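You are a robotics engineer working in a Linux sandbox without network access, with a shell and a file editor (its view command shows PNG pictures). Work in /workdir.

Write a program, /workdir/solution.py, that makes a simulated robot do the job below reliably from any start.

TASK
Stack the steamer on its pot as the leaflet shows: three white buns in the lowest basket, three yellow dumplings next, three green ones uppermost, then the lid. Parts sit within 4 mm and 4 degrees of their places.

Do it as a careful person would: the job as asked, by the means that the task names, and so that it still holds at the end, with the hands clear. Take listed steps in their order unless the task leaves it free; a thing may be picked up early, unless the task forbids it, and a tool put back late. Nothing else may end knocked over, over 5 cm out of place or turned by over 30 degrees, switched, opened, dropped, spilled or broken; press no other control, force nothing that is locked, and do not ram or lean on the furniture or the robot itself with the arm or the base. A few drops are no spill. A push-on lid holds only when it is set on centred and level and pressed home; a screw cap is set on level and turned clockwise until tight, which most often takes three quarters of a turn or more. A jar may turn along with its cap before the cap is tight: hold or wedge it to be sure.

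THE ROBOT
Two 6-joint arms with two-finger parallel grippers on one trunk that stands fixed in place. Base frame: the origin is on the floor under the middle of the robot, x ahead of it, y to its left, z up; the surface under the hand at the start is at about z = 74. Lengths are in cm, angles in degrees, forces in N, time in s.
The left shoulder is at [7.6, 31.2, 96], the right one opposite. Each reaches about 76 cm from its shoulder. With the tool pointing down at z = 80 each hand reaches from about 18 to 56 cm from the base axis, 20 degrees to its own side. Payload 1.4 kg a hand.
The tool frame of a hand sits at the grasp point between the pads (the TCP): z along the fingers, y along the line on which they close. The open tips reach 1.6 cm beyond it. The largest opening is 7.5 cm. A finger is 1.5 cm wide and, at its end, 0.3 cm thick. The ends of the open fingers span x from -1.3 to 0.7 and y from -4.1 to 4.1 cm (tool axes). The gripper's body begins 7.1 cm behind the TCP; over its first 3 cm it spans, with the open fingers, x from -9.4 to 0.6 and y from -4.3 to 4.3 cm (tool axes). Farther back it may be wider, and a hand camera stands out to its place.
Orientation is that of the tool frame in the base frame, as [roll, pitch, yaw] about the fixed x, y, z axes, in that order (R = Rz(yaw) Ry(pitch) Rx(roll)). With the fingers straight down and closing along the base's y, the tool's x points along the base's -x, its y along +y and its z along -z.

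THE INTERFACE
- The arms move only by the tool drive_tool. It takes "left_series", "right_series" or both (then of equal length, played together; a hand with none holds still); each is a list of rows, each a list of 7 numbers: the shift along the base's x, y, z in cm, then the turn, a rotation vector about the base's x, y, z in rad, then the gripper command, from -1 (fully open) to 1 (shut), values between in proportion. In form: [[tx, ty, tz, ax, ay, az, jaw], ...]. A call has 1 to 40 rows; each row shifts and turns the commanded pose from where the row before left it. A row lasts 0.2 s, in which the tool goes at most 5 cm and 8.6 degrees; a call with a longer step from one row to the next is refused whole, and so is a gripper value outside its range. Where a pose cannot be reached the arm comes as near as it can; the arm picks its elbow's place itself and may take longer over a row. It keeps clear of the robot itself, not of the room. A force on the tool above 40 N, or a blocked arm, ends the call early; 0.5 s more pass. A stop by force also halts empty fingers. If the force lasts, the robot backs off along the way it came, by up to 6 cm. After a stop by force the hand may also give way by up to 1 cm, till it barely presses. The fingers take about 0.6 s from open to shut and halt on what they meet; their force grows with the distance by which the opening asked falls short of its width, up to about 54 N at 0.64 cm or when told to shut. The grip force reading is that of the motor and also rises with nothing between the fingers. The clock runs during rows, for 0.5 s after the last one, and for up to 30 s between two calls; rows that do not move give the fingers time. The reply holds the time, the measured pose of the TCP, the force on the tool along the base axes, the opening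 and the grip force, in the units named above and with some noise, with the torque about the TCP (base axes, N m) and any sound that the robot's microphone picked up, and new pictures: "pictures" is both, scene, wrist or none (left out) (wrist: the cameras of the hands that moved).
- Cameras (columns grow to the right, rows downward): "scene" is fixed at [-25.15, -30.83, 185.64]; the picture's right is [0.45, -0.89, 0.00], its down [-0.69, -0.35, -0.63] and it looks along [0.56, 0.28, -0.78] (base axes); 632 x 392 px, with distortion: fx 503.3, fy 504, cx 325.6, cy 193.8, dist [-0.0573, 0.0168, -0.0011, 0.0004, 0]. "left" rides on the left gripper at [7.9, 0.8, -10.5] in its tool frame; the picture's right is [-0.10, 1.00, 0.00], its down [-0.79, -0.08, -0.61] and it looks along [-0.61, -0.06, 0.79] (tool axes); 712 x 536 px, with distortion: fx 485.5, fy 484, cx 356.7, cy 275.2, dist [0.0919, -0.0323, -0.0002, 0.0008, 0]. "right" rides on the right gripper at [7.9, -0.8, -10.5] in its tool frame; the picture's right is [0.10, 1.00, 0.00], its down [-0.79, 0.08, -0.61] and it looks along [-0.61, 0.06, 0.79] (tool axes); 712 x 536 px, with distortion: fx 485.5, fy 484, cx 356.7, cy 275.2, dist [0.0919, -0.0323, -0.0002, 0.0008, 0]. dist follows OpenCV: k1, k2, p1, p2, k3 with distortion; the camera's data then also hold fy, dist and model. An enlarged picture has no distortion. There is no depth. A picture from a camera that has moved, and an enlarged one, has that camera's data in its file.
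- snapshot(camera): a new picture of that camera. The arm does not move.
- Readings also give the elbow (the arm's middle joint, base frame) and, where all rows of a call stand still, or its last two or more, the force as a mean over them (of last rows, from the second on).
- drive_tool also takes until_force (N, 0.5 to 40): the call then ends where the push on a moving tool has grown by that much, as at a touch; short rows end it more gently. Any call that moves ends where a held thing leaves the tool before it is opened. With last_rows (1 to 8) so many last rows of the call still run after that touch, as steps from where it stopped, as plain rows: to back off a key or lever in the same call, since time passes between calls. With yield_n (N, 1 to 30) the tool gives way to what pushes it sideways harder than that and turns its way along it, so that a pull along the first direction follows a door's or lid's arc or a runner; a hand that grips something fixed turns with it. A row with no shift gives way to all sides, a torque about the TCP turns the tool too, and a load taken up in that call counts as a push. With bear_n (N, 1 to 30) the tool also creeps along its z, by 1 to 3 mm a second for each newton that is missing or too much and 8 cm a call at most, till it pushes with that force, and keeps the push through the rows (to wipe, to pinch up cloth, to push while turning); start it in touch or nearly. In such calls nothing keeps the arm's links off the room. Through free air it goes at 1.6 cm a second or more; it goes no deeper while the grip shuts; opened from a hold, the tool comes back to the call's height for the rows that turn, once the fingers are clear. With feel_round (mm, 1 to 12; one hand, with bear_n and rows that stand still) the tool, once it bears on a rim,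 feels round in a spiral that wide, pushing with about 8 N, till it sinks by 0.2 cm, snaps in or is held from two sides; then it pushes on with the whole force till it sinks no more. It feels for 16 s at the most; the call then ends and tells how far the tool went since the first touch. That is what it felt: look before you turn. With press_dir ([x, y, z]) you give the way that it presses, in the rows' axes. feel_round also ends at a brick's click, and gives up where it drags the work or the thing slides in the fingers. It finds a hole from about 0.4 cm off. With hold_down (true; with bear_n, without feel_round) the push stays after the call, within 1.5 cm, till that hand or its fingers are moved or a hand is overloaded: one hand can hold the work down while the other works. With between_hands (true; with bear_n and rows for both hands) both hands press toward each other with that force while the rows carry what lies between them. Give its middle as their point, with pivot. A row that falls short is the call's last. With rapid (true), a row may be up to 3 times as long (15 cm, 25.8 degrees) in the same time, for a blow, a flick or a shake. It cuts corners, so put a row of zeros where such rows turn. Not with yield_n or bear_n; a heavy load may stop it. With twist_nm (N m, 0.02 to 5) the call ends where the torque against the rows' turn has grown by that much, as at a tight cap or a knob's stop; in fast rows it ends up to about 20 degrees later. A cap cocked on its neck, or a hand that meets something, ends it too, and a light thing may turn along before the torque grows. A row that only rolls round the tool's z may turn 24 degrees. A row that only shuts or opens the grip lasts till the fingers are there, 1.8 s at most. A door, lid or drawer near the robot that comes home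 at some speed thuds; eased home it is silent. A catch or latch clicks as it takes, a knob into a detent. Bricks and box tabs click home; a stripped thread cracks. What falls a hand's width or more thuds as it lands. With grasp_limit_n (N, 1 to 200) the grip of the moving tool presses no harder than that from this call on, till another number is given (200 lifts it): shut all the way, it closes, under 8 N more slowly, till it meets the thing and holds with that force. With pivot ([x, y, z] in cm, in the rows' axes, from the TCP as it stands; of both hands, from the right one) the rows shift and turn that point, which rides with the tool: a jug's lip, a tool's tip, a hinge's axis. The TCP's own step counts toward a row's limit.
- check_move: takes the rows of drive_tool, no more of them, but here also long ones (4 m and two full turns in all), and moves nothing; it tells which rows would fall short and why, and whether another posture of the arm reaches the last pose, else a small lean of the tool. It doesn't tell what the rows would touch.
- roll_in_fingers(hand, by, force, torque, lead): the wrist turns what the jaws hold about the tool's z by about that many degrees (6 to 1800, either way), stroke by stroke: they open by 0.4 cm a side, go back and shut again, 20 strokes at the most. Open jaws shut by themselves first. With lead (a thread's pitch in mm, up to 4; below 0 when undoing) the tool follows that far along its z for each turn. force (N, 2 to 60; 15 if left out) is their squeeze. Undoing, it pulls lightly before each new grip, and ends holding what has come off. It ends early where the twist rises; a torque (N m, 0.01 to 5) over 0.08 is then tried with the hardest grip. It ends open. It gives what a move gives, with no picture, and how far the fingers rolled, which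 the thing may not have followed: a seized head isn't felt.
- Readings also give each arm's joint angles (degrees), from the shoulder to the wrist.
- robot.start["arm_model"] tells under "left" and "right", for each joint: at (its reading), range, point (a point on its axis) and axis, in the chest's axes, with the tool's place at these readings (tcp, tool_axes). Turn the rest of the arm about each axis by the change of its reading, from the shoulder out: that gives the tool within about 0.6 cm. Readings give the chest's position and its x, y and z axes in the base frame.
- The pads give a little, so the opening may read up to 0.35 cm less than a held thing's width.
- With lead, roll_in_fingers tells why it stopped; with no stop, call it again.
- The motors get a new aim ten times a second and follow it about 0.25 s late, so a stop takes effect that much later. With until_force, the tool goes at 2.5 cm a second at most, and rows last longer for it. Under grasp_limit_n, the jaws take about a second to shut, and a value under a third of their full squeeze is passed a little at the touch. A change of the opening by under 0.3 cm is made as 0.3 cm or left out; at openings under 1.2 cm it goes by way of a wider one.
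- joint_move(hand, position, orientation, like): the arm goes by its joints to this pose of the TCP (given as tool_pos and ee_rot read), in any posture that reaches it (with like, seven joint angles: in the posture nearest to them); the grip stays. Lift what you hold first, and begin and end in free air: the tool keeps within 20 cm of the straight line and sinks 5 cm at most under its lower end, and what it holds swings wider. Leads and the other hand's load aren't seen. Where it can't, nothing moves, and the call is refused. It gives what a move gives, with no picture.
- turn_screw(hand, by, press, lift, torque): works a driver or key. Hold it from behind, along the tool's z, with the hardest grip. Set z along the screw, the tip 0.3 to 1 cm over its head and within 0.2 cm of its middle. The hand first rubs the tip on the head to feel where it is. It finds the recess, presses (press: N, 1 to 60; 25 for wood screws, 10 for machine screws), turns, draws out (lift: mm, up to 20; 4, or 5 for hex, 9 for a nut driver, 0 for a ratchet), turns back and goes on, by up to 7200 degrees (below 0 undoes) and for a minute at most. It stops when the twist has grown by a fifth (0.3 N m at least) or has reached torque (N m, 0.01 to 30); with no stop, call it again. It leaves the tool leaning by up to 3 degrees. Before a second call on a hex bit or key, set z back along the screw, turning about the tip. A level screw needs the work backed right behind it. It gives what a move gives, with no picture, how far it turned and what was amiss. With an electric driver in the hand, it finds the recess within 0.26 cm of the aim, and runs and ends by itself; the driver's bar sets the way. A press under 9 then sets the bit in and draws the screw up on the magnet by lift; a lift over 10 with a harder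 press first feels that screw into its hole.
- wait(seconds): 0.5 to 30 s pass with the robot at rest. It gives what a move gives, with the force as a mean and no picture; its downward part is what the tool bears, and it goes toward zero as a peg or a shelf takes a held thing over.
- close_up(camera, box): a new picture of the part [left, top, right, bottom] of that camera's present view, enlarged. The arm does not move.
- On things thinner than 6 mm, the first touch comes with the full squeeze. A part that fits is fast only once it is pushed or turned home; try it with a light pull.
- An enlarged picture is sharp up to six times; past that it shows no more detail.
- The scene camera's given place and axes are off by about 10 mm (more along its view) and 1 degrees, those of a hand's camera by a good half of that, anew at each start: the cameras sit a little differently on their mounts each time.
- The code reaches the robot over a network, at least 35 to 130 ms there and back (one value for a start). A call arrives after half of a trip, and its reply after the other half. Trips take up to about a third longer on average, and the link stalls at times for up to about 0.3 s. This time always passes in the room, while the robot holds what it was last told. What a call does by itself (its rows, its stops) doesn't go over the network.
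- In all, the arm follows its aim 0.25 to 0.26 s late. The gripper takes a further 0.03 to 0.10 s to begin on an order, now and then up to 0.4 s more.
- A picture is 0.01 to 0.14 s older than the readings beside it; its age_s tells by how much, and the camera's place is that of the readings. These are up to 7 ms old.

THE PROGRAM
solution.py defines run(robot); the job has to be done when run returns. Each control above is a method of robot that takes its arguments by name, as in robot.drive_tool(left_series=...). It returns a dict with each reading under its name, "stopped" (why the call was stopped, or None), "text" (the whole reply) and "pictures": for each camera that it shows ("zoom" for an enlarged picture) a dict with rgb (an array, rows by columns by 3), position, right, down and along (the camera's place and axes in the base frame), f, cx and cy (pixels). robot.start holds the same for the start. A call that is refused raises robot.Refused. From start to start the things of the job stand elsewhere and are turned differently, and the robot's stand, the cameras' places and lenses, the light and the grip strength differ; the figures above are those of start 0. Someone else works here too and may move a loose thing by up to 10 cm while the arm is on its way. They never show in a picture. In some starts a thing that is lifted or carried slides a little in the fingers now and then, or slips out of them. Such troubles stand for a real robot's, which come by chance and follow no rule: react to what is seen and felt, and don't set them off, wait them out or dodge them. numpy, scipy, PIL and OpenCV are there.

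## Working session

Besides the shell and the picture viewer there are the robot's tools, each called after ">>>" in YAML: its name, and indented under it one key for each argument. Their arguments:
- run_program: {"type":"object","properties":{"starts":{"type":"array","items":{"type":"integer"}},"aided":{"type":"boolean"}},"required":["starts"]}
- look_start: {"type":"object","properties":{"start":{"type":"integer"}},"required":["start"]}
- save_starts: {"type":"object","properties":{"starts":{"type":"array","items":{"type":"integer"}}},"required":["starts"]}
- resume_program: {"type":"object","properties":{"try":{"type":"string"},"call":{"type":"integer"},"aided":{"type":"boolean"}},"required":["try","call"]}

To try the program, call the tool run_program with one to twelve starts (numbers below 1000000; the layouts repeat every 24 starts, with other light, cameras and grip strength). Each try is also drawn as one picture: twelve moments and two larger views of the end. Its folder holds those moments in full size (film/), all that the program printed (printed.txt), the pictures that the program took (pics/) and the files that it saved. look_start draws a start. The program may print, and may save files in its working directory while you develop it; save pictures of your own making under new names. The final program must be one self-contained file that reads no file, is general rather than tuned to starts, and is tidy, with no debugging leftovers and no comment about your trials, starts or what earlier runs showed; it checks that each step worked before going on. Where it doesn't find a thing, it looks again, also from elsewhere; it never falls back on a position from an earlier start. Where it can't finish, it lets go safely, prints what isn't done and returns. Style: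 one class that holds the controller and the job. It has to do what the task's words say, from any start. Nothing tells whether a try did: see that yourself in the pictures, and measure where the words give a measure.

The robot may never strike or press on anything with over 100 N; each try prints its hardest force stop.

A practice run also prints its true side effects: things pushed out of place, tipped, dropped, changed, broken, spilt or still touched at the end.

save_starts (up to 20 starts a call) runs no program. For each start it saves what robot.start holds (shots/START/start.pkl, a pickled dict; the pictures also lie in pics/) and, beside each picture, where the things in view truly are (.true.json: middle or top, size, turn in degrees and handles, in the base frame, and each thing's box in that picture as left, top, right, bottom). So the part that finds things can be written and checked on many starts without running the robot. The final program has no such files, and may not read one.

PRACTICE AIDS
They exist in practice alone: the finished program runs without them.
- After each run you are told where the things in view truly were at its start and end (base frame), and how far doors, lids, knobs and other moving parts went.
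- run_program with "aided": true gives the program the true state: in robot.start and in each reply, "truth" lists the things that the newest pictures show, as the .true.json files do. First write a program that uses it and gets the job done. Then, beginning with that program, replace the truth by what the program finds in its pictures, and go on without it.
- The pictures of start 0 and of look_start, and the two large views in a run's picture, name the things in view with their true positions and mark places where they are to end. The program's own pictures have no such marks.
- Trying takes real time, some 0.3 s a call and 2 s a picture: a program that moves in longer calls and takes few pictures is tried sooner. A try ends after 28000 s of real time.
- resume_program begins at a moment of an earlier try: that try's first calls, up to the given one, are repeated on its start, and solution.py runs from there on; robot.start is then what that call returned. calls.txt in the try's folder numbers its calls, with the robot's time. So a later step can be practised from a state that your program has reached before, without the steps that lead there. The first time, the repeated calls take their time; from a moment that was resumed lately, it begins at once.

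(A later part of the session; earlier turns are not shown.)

View /workdir/dev/t.png

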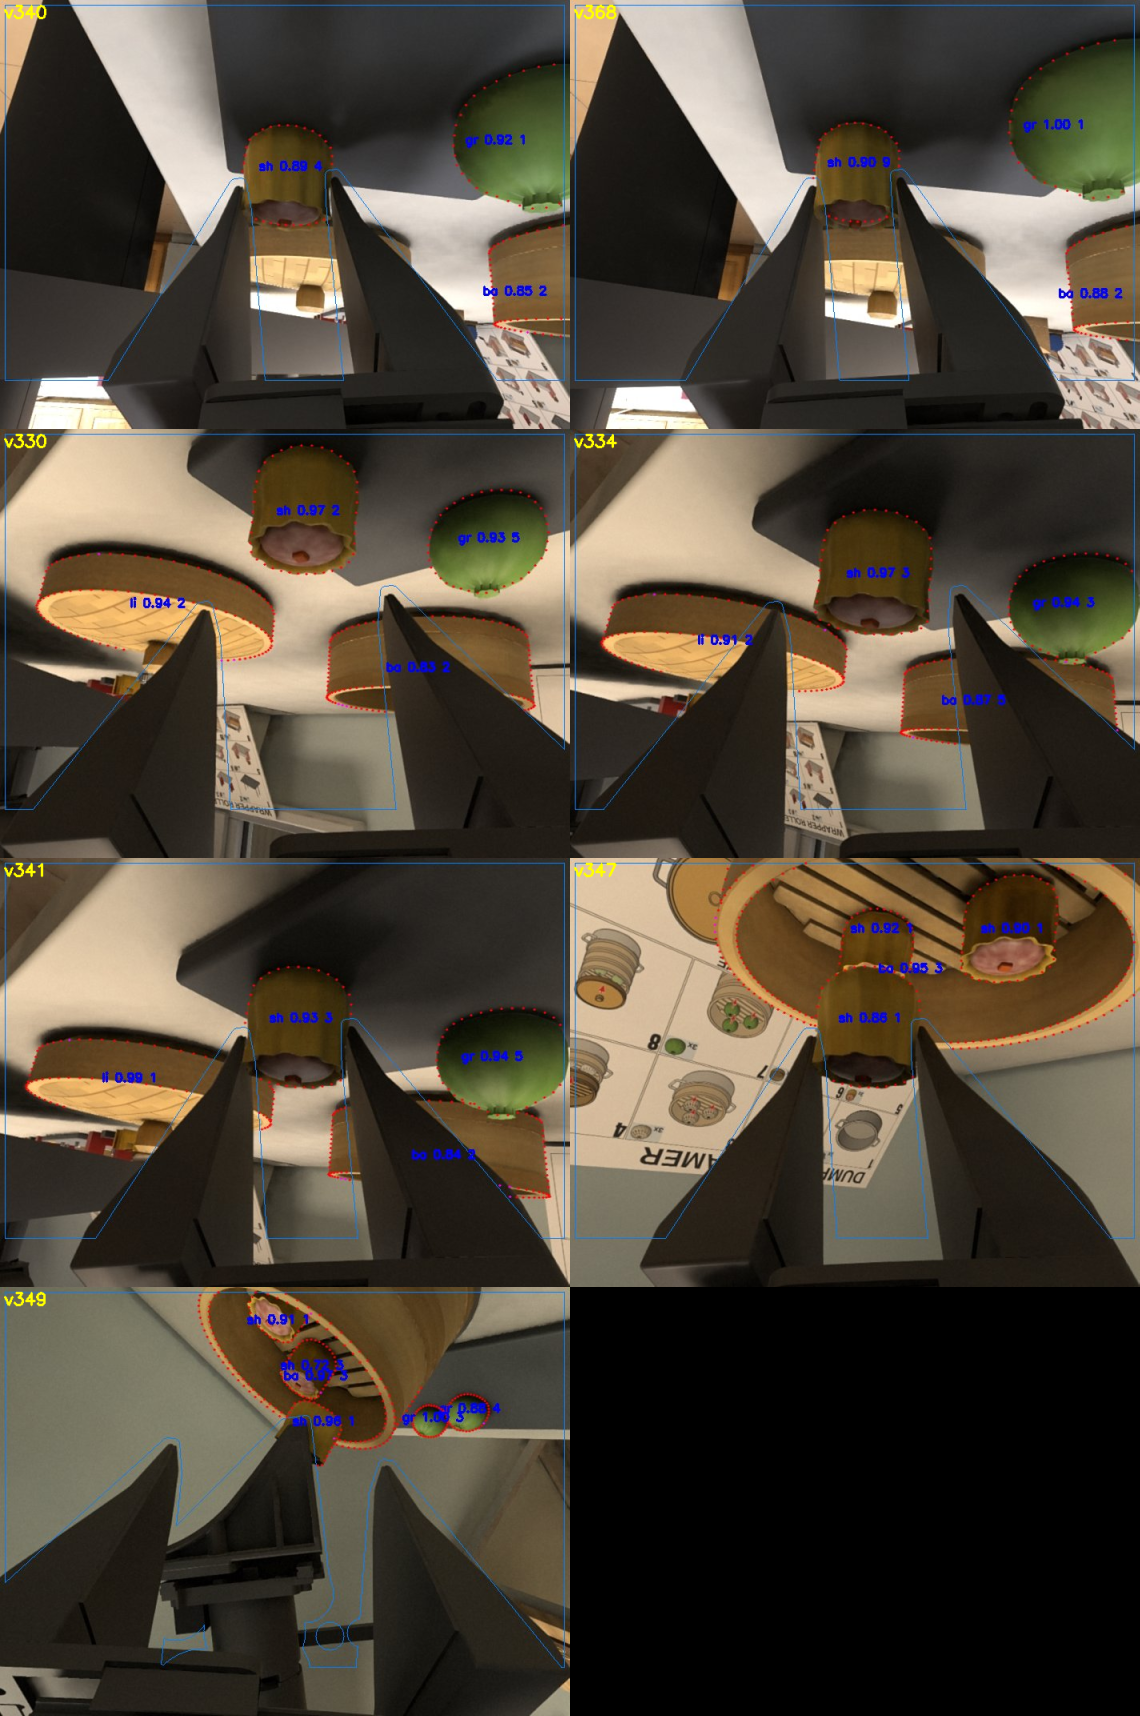

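```bash
cd /workdir; wc -l src/*.py; cat src/a_head.py
```

```text
   438 src/a_head.py
   363 src/b_est.py
   135 src/c_find.py
   243 src/d_plan.py
   170 src/e_move.py
   441 src/f_job.py
   114 src/z_dev.py
  1904 total
"""Stack the dumpling steamer on its pot as the leaflet shows.

Both hand cameras look at the table. One Kalman filter matches the outlines of the
parts to the pictures and so learns where the parts are and how each arm truly
differs from its readings. Every part is then picked, measured in the hand, set
down and checked, in the order of the leaflet. Lengths are in cm, angles in degrees.
"""
from contextlib import suppress

import cv2
import numpy as np
from numpy.linalg import inv, norm
from scipy.spatial.distance import cdist
from scipy.spatial.transform import Rotation


class Record:
    """A bundle of named values."""

    def __init__(self, **values):
        self.__dict__.update(values)


class Setback(Exception):
    """A step did not work out as planned."""


# ---------------------------------------------------------------- the robot
HANDS = ("left", "right")
OTHER = {"left": "right", "right": "left"}
SIDE = {"left": 1, "right": -1}
UP = np.array([0.0, 0.0, 1.0])
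AXES = np.eye(3)[[2, 1, 1, 1, 0, 2]]
UPPER_ARM, FOREARM, ELBOW_SET = 26.4, np.hypot(6, 24.5), np.arctan2(6, 24.5)
STRETCH = 51.0                                   # shoulder to wrist, just short of straight
JOINT_LOW = np.array([-100, -80, 15, -83, -82, -113])
JOINT_HIGH = np.array([100, 112, 165, 83, 82, 113])
FRICTION = np.array([0.33, 0.2, 0.5, 0.65, 0.58, 0.77])  # how far an unloaded joint trails its aim
DRAG = np.array([0, 0.14, 0.09, 0.35, 1.2, 0])           # and how much farther for each N m on it
DROOP = np.array([0, 0.04, 0.02, 0.1, 0.7, 0])           # how far it gives to each N m of the arm's weight
GIVE = np.array([0.7, 0.7, 0.7, 5.7, 5.7, 5.7])          # and to each N m of a load
DRIFT = np.array([0.03, 0.03, 0.03, 0.05, 0.05, 0.05])   # how far the commanded pose may stray from its record
SHOULDER_LIFT = np.eye(6)[1]
BACKLASH = np.array([0.18, 0.075, 0.02, 0.02, 0.07, 0.05])
LEAD_IN = 1.2 * np.eye(6)[0]                     # a last swing that takes up the backlash of the first joint
LINK_MASSES = ((1, (0, 0, 13), 1.2), (2, (-5, 0, 12), 1.0), (3, (0, 0, 5), 0.45),
               (4, (0, 0, 1), 0.4), (5, (0, 0, 7), 0.7))
FULL_OPENING = 7.5
TRUNK_FRONT, TRUNK_TOP = 15.0, 94.0
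ARM_MARGIN = 2.0                                 # extra room between the two arms
VIEW_LEAD = 22.0                                 # from the fingers' line to the clear part of the picture
FINGERTIP = (0.55, 0.13, 1.6)                    # x, y beyond the pad, z

# What the filter learns about an arm, six numbers each: usual value and spread.
ARM_ERRORS = {
    "zero": (np.zeros(6), [2, 2, 2, 2.5, 2.5, 2.5]),
    "stand": (np.zeros(6), [1, 1, 1, 1, 1, 1]),
    "mount": (np.zeros(6), [0.5, 0.5, 0.5, 0.7, 0.7, 0.7]),
    "play": (BACKLASH, [0.02, 0.03, 0.03, 0.03, 0.04, 0.04]),
    "sag": ([0, 0.04, 0.03, 0.35, 0.8, 0.5], [0.01, 0.04, 0.04, 0.25, 0.4, 0.3]),
    "wobble": (np.zeros(6), [0.06, 0.06, 0.06, 0.1, 0.1, 0.1]),
    "illusion": (np.zeros(6), [0.1, 0.1, 0.1, 2, 2, 2]),   # how far off a dumpling seems between the fingers
}

# ---------------------------------------------------------------- the parts
TABLE, BOARD_TOP = 74.0, 75.2
FOOT, FLOOR = 0.8, 1.2                           # a basket's foot and slats, above its bottom
WALL = 7.55                                      # radius of the middle of a basket's wall
RING = 3.65                                      # radius on which the dumplings sit
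LAYERS = ("bun", "shumai", "green")

# rings: (radius, height, half that shows it); hull: (radius, height) of a convex body;
# solids: (inner radius, outer radius, bottom, top); spots: (radius, height) showing the tint.
SHAPES = {
    "pot": Record(
        radius=8.3, height=6.0, tint="plain", spots=[(7.8, 6.0)],
        rings=[(8.27, 6.0, "far"), (8.3, 6.0, "near"), (7.35, 5.82, "far face"), (7.42, 5.96, "near face")],
        sides=[], solids=[(7.3, 8.3, 0, 6.0), (0, 7.4, 0, 0.3)]),
    "basket": Record(
        radius=7.9, height=5.8, tint="yellow", spots=[(7.55, 5.8)],
        rings=[(8.0, 5.8, "far"), (7.97, 5.78, "near"), (7.28, 5.67, "far face"), (7.31, 5.74, "near face"),
               (7.97, 0.77, "near")],
        sides=[(7.95, 1.2, 5.5)], solids=[(7.2, 7.9, FOOT, 5.8), (0, 7.0, 0, FLOOR)]),
    "lid": Record(
        radius=7.9, height=5.9, tint="yellow", spots=[(5.0, 3.6)],
        rings=[(8.0, 2.93, "far"), (7.98, 2.98, "near"), (7.98, 0.79, "near")],
        sides=[(7.97, 1.1, 2.8)], solids=[(0, 7.9, FOOT, 3.1), (0, 5.0, 0, 3.8), (0, 3.0, 0, 4.1), (0, 1.2, 0, 5.9)]),
    "bun": Record(
        radius=2.3, height=3.4, tint="white", spots=[(1.0, 2.6)],
        hull=[(1.5, 0), (2.0, .3), (2.22, .8), (2.29, 1.35), (2.2, 1.95), (1.76, 2.55), (1.05, 2.97), (.48, 3.4)], sides=[],
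        solids=[(0, 2.3, 0, 1.9), (0, 1.8, 0, 2.6), (0, 0.9, 0, 3.4)]),
    "shumai": Record(
        radius=1.85, height=3.2, tint="pink", spots=[(0.8, 3.0)],
        hull=[(1.55, 0), (1.77, .3), (1.8, 1.0), (1.78, 2.9)], sides=[],
        solids=[(0, 1.85, 0, 3.2)]),
    "green": Record(
        radius=2.0, height=3.2, tint="green", spots=[(0.9, 2.4)],
        hull=[(1.3, 0), (1.75, .28), (1.95, .75), (2.0, 1.27), (1.92, 1.85), (1.54, 2.4), (.92, 2.8), (.42, 3.2)], sides=[],
        solids=[(0, 2.0, 0, 1.8), (0, 1.6, 0, 2.45), (0, 0.8, 0, 3.2)]),
}
HANDLE = np.array([(8.5, 2.2), (9.6, 2.05), (10.3, 1.3), (10.3, -1.3), (9.6, -2.05), (8.5, -2.2)])
HANDLE_HEIGHT, HANDLE_WIRE = 4.75, 0.33
BOARD_SIZE = np.array([40.0, 12.0])
LEAFLET_BEHIND, LEAFLET_LEAN, LEAFLET_TOP = 13.5, 0.45, 101.0
WORK_AREA = ((16, 94), (-32, 54))

# How a part is held: at which height and where on the fingers, how wide they may read on it and when
# just clear of it, and how hard they grip; its mass (kg).
HOLDS = {
    "basket": Record(height=4.9, pinch=(0, 0, 0), widths=(0.33, 1.05), loose=1.55, force=35, mass=0.09),
    "lid": Record(height=5.25, pinch=(0, 0, 1.0), widths=(1.6, 2.65), loose=3.2, force=25, mass=0.08),
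    "bun": Record(height=1.35, pinch=(0.3, 0, 0.9), widths=(2.8, 4.7), loose=5.1, force=2, mass=0.03),
    "shumai": Record(height=2.1, pinch=(0.3, 0, 0.85), widths=(2.0, 3.8), loose=4.15, force=4, mass=0.02),
    "green": Record(height=1.27, pinch=(0.3, 0, 0.9), widths=(2.3, 4.1), loose=4.5, force=2, mass=0.02),
}
DROPS = (0, 0.4, 0.8)                            # heights over the slats at which a dumpling may be let go
RIM_GAP = 0.35                                   # room that the fingers keep to the basket as they let go
REACH_MARGIN = 0.7                               # a held basket may hang this much farther out than planned
LIFT = 3.5                                       # how far above its grip a hand is clear of a part
PARTS = {"basket": 3, "lid": 1, "pot": 1, "green": 3, "shumai": 3, "bun": 3}

# Tolerances of a trim: shifts along and turns about x, y, z.
ROUGH = (0.25, 0.25, 0.6, 2.5, 2.5, 2.5)
GRASPING = (0.15, 0.15, 0.18, 2.5, 2.5, 2.5)
AIMING = (0.08, 0.08, 0.2, 3, 3, 3)
SETTING = (0.12, 0.12, 0.27, 5, 5, 5)
SEATING = (0.09, 0.09, 0.2, 1.3, 1.3, 1.3)

# How far a placed part may be off: sideways, in height, in tilt and in the turn of its slats.
SOFT_LIMITS, LIMITS, TASK_LIMITS = (0.31, 0.4, 10, 1), (0.24, 0.25, 2.5, 2), (0.4, 0.4, 4, 4)

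# Tool poses well above the table: place, heading, tilt.
PARKED = {"left": ((27, 44, 98), 0, 10), "right": ((28, -30, 98), 0, 10)}
SURVEY = {
    "left": (((44, 20, 98), -35, 12), ((50, 30, 94), -70, 15), ((58, 34, 97), 5, 32), ((60, 20, 96), -10, 35),
             ((52, 8, 98), -35, 25), ((36, 8, 95), -75, 12)),
    "right": (((40, 2, 96), 45, 18), ((52, -4, 98), 45, 32), ((42, -14, 97), 0, 14), ((27, -10, 96), 50, 2),
              ((30, 2, 96), 20, 14), ((44, 2, 94), 80, 25)),
}
SEARCH_PLACES = ((50, 16), (36, 0), (60, 30), (74, 34), (76, 16), (62, 2), (48, -14), (28, -10), (36, -24))

OUTLINE_ERROR = np.array([0.03, 0.03, 0.03, 0.2, 0.2, 0.2])
SOFT_OUTLINE_ERROR = np.array([0.05, 0.05, 0.05, 3, 3, 3])

# Spreads of a thing's pose: shifts along x, y, z and tilts about x, y.
STANDING = (1.0, 1.0, 0.02, 0.1, 0.1)            # newly found on a flat top
NUDGED = (0.5, 0.5, 0.05, 0.5, 0.5)              # touched where it stands
SHIFTED = (0.25, 0.25, 0.05, 0.5, 0.5)           # touched in the stack
CARRIED = (0.08, 0.04, 0.08, 0.8, 0.8)           # after a move in the fingers
SLID = (0.7, 0.7, 0.7, 6, 6)                     # after a slide in the fingers, or askew in the stack


# ---------------------------------------------------------------- geometry
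def frame(shift=(0, 0, 0), turn=(0, 0, 0)):
    """Transforms from shifts and rotation vectors. Like all helpers here, it takes stacks."""
    shift, turn = np.broadcast_arrays(np.asarray(shift, float), np.asarray(turn, float))
    pose = np.zeros(shift.shape[:-1] + (4, 4))
    rotation = Rotation.from_rotvec(np.radians(turn).reshape(-1, 3)).as_matrix()
    pose[..., :3, :3] = rotation.reshape(shift.shape[:-1] + (3, 3))
    pose[..., :3, 3] = shift
    pose[..., 3, 3] = 1
    return pose


def nudge(six):
    return frame(six[..., :3], six[..., 3:])


def spin(axis, angle):
    return frame(turn=np.asarray(angle, float)[..., None] * np.eye(3)[axis])


def apply(pose, points):
    return np.asarray(points) @ np.swapaxes(pose[..., :3, :3], -1, -2) + pose[..., None, :3, 3]


def step(start, end):
    """The shift and the rotation vector, in outer axes, from one pose to another."""
    rotation = end[..., :3, :3] @ np.swapaxes(start[..., :3, :3], -1, -2)
    turn = Rotation.from_matrix(rotation.reshape(-1, 3, 3)).as_rotvec(degrees=True)
    return np.concatenate([end[..., :3, 3] - start[..., :3, 3], turn.reshape(rotation.shape[:-1])], -1)


def unit(vectors):
    return vectors / np.maximum(norm(vectors, axis=-1, keepdims=True), 1e-9)


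def level(angle):
    angle = np.radians(angle)
    return np.stack([np.cos(angle), np.sin(angle), 0 * angle], -1)


def bearing(vector):
    return np.degrees(np.arctan2(vector[..., 1], vector[..., 0]))


def wrap(angle, period=360):
    return (angle + period / 2) % period - period / 2


def grid(*axes):
    return [a.ravel() for a in np.meshgrid(*axes, indexing="ij")]


def tool_pose(place, heading, tilt):
    """Fingers down, then raised by tilt toward heading; the camera hangs below and behind."""
    return frame(place) @ spin(2, heading) @ spin(1, 180 - np.asarray(tilt, float))


# ---------------------------------------------------------------- the arm as it reads
def shoulder(hand):
    return np.array([6.0, 30.0 * SIDE[hand], 96.0])


def links(hand, joints):
    """The frames of the six joints and of the tool."""
    origins = (shoulder(hand), (2, 0, 0), (0, 0, UPPER_ARM), (-6, 0, 24.5), (0, 0, 7.41), (0, 0, 0))
    frames = [np.eye(4)]
    for i, origin in enumerate(origins):
        frames.append(frames[-1] @ frame(origin, joints[..., i, None] * AXES[i]))
    return frames[1:] + [frames[-1] @ frame((4.4, 0, 16.62))]


def forward(hand, joints):
    return links(hand, joints)[-1]


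def inverse(hand, pose):
    """Joint angles for a tool pose, and the room left to the arm's limits (below 0: out of reach)."""
    x_axis, z_axis = pose[..., :3, 0], pose[..., :3, 2]
    wrist = pose[..., :3, 3] - 4.4 * x_axis - 16.62 * z_axis - shoulder(hand)
    swing = bearing(wrist)
    ahead, across = level(swing), level(swing + 90)
    pitch = np.arctan2((z_axis * ahead).sum(-1), z_axis[..., 2]) % (2 * np.pi)
    out = norm(wrist[..., :2], axis=-1) - 2 - 7.41 * np.sin(pitch)
    up = wrist[..., 2] - 7.41 * np.cos(pitch)
    span = np.hypot(out, up)
    bend = np.arccos(np.clip((span ** 2 - UPPER_ARM ** 2 - FOREARM ** 2) / (2 * UPPER_ARM * FOREARM), -1, 1))
    lean = np.arctan2(out, up) - np.arctan2(FOREARM * np.sin(bend), UPPER_ARM + FOREARM * np.cos(bend))
    unrolled = ahead * np.cos(pitch)[..., None] - np.sin(pitch)[..., None] * UP
    roll = np.arctan2((np.cross(unrolled, x_axis) * z_axis).sum(-1), (unrolled * x_axis).sum(-1))
    yaw = -np.arcsin(np.clip((z_axis * across).sum(-1), -1, 1))
    elbow = bend + ELBOW_SET
    joints = np.degrees(np.stack([np.radians(swing), lean, elbow, pitch - lean - elbow, yaw, roll], -1))
    room = np.minimum(joints - JOINT_LOW, JOINT_HIGH - joints).min(-1) / 5
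    return joints, np.minimum(room, STRETCH - span)


def weight_torques(hand, joints, masses=LINK_MASSES):
    frames = links(hand, joints)
    torques = np.zeros(joints.shape)
    for link, centre, mass in masses:
        centre = apply(frames[link], [centre])[..., 0, :]
        for j in range(min(link + 1, 6)):
            moment = np.cross(centre - frames[j][..., :3, 3], (0, 0, -0.0981 * mass))
            torques[..., j] += (moment * (frames[j][..., :3, :3] @ AXES[j])).sum(-1)
    return torques


def above(hand, pose, height, tip=0):
    """Tool poses raised by a height and tipped up on the way, as a stretched arm has to lift them."""
    place = pose[..., :3, 3]
    sideways = level(bearing(place - shoulder(hand)) - 90)
    return frame(place + height * UP, np.asarray(0.9 * height + tip)[..., None] * sideways) @ frame(-place) @ pose


def finger(side, opening):
    """Points on the edges of one wedge-shaped finger, in the tool frame."""
    low, high = np.arange(1.6, -7.1, -0.43), np.array([1.6, 1, 0.3, -0.5, -1.4, -2.4, -3.9, -5, -7])
    z = np.r_[low, high]
    x = np.r_[0.65 + 0 * low, np.interp(-high, [-1.6, 0.3, 2.4, 3.9, 5, 7], [-0.7, -2.3, -4.4, -6.2, -8.6, -9.4])]
    thickness = np.interp(-z, [-1.6, -0.8, 1.1, 2.5, 7], [0.3, 0.45, 0.52, 1.05, 2.4])
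    return np.vstack([np.c_[x, side * (opening / 2 + t), z] for t in (0 * z, thickness)])


# ---------------------------------------------------------------- pictures
def project(view, points):
    """Pixels of points given in the camera's frame."""
    depth = np.maximum(points[..., 2], 1.0)
    x, y = points[..., 0] / depth, points[..., 1] / depth
    k1, k2, p1, p2 = view.distortion[:4]
    r2 = np.minimum(x * x + y * y, 1.5)
    gain = 1 + r2 * (k1 + k2 * r2)
    return np.stack([x * gain + 2 * p1 * x * y + p2 * (r2 + 2 * x * x),
                     y * gain + 2 * p2 * x * y + p1 * (r2 + 2 * y * y)], -1) * view.focal + view.centre


def lookup(image, pixels, *layer):
    """Values of an image (or of layers of a stack of images) at the nearest pixels."""
    rows, columns = image.shape[-2:]
    return image[(*layer, np.clip(pixels[..., 1] + 0.5, 0, rows - 1).astype(int),
                  np.clip(pixels[..., 0] + 0.5, 0, columns - 1).astype(int))]


def edge_maps(soft):
    """For eight directions, how surely an edge runs near each pixel (fine and coarse), and the grain."""
    gx, gy = (cv2.Sobel(soft, cv2.CV_32F, *order, scale=0.125) for order in ((1, 0), (0, 1)))
    xx, xy, yy = (cv2.blur((a * b).sum(2), (3, 3)) for a, b in ((gx, gx), (gx, gy), (gy, gy)))
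    grain = max(0.12, 2.5 * float(np.sqrt(np.percentile(xx + yy, 30))))
    fine, coarse = [], []
    for c, s, _ in level(np.arange(8) * 22.5).tolist():
        across = c * c * xx + 2 * c * s * xy + s * s * yy
        strength = np.sqrt(np.maximum(across - 4 * (xx + yy - across), 0))
        sure = (255 * strength / (strength + grain)).astype(np.uint8)
        fine.append(cv2.blur(sure, (3, 3)))
        coarse.append(cv2.blur(cv2.dilate(sure, np.ones((7, 7))), (5, 5)))
    return np.array(fine), np.array(coarse), grain


def tint_maps(rgb):
    """Which pixels have which colour, with the greys of the picture taken as neutral."""
    log = np.log(cv2.GaussianBlur(rgb.astype(np.float32), (0, 0), 1.2) + 6)
    red, blue, light = log[..., 0] - log[..., 1], log[..., 2] - log[..., 1], log.mean(2)
    grey = (light > np.percentile(light, 50)) & (abs(red) < 0.25) & (abs(blue) < 0.3)
    white = light.max()
    if grey.any():
        red, blue, white = red - np.median(red[grey]), blue - np.median(blue[grey]), np.median(light[grey])
    plain = (abs(red) < 0.15) & (blue > -0.2)
    return {"green": (red < -0.14) & (blue < -0.25), "pink": (red > 0.14) & (blue > -0.22),
            "yellow": (red > -0.02) & (blue < -0.16), "plain": plain,
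            "white": plain & (light > white - 0.6)}


def outline(kind, eye):
    """Points and tangents of the edges that a part shows to an eye, all in the part's frame."""
    shape = SHAPES[kind]
    points, tangents = [], []
    if kind in LAYERS:
        sight = eye - (0, 0, shape.height / 2)
        first = unit(np.cross(sight, (1e-3, 0, 1)))
        circle = level(np.arange(0, 361, 2.0))
        normals = circle[:, :1] * first + circle[:, 1:2] * np.cross(unit(sight), first)
        normals = unit(normals + sight * 0.85 * shape.radius / (sight @ sight))
        radii, heights = np.array(shape.hull).T
        outermost = (np.outer(norm(normals[:, :2], axis=1), radii) + np.outer(normals[:, 2], heights)).argmax(1)
        edge = np.c_[unit(normals[:, :2]) * radii[outermost, None], heights[outermost]]
        lengths = np.r_[0, np.cumsum(norm(np.cross(np.diff(edge, axis=0), unit(sight)), axis=1))]
        edge = np.stack([np.interp(np.arange(40) / 40 * lengths[-1], lengths, column) for column in edge.T], 1)
        points.append(edge)
        tangents.append(unit(np.roll(edge, 1, 0) - np.roll(edge, -1, 0)))
    else:
        outward = level(np.arange(0, 360, np.clip(norm(eye) / 6, 2, 5)))
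        for radius, height, half in shape.rings:
            ring = outward * radius + (0, 0, height)
            sight = unit(eye - ring)
            keep = (sight * outward).sum(1) * (1 if "near" in half else -1) > 0.02
            if "face" in half:
                keep &= sight[:, 2] > 0.25
            points.append(ring[keep])
            tangents.append(np.cross(UP, outward[keep]))
    for radius, bottom, top in shape.sides:
        heights = np.arange(bottom, top, 0.4)
        if norm(eye[:2]) > max(1.1 * radius, 0.5 * eye[2]):
            for side in (-1, 1):
                angle = bearing(eye) + side * np.degrees(np.arccos(radius / norm(eye[:2])))
                points.append(radius * level(angle) + np.outer(heights, UP))
                tangents.append(np.tile(UP, (len(heights), 1)))
    return np.vstack(points), np.vstack(tangents)


def distance(kind, points):
    """How far points lie outside a part (below 0: inside), in the part's frame."""
    radius, height = np.hypot(points[..., 0], points[..., 1]), points[..., 2]
    least = np.inf
    for inner, outer, bottom, top in SHAPES[kind].solids:
        out = np.maximum(radius - outer, inner - radius) if inner else radius - outer
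        up = np.maximum(height - top, bottom - height)
        least = np.minimum(least, np.hypot(np.maximum(out, 0), np.maximum(up, 0)) + np.minimum(np.maximum(out, up), 0))
    return least


def surface(kind):
    """Points on a part's rims, in its frame."""
    circle = level(np.arange(0, 360, 30.0 if kind in LAYERS else 12.0))
    rims = SHAPES[kind].hull[:4] if kind in LAYERS else [(7.0, 0), (7.9, FOOT), SHAPES[kind].rings[0][:2]]
    return np.vstack([radius * circle + (0, 0, height) for radius, height in rims])


def body_grip(kind, heading, tilt, roll):
    """The tool's pose in the frame of a dumpling or the lid that it holds."""
    hold = HOLDS[kind]
    return tool_pose(hold.height * UP, heading, tilt) @ spin(2, roll) @ frame(np.negative(hold.pinch))


def wall_grip(heading, tilt, side):
    """The tool's pose in the frame of a basket whose wall it pinches."""
    height = HOLDS["basket"].height + np.clip(0.02 * (tilt - 45), -0.2, 0.4)
    return tool_pose(WALL * level(heading + 90 * side) + 0.15 * level(heading) + np.outer(height, UP), heading, tilt)


def blocks(kind, points, eye):
    """Which points a part hides from an eye, all in the part's frame."""
    ray = eye - points
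    hidden = np.zeros(len(points), bool)
    a, b = (ray[:, :2] ** 2).sum(1) + 1e-9, (ray[:, :2] * points[:, :2]).sum(1)
    for inner, outer, bottom, top in SHAPES[kind].solids:
        radius = (inner + outer) / 2 if inner else outer - 0.15
        root = np.sqrt(np.maximum(b * b - a * ((points[:, :2] ** 2).sum(1) - radius ** 2), 0))
        enter, leave = (-b - root) / a, (-b + root) / a
        for first, last in ((enter, enter), (leave, leave)) if inner else ((enter, leave),):
            first, last = np.maximum(first, 0), np.minimum(last, 1)
            heights = points[:, 2] + np.array([first, last]) * ray[:, 2]
            hidden |= (root > 0) & (first <= last) & (heights.max(0) > bottom + 0.05) & (heights.min(0) < top - 0.12)
    return hidden


def edge_pixels(view, pose, points, tangents):
    """Pixels of edge points of a part at a pose in the camera's frame, and the normals there."""
    pixels = project(view, apply(pose, points))
    along = unit(project(view, apply(pose, points + 0.05 * tangents)) - pixels)
    return pixels, along[..., ::-1] * (1, -1)


def edge_score(view, maps, poses, points, tangents):
    """For each pose, the summed edge strength under the outline and the number of points in view."""
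    normals = edge_pixels(view, poses[len(poses) // 2], points, tangents)[1]
    directions = np.round(bearing(normals) / 22.5).astype(int) % 8
    pixels = project(view, apply(poses, points))
    shown = lookup(view.clear, pixels) > 0
    return (lookup(maps, pixels, directions) * shown).sum(1) / 255, shown.sum(1)


def trace(view, pixels, normals, reach):
    """How far along each normal the picture's edge lies, and whether there is one."""
    offsets = np.arange(-reach - 1, reach + 1.1, 0.5)
    line = pixels[:, None] + offsets[:, None] * normals[:, None]
    along = normals[:, None, ::-1] * (1, -1)
    colours = sum(cv2.remap(view.soft, (line + k * along).astype(np.float32), None, cv2.INTER_LINEAR)
                  for k in (-2, 0, 2)) / 3
    slope, offsets = norm(colours[:, 2:] - colours[:, :-2], axis=2), offsets[1:-1]
    peaks = (slope[:, 1:-1] >= slope[:, :-2]) & (slope[:, 1:-1] >= slope[:, 2:])
    best = np.argmax(peaks * slope[:, 1:-1] * np.exp(-0.5 * (offsets[1:-1] / reach) ** 2), 1)
    rows = np.arange(len(pixels))
    before, at, after = (slope[rows, best + k] for k in range(3))
    shift = 0.25 * (before - after) / np.minimum(before - 2 * at + after, -1e-6)
    return offsets[best + 1] + np.clip(shift, -0.25, 0.25), peaks[rows, best] & (at > view.grain)
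```

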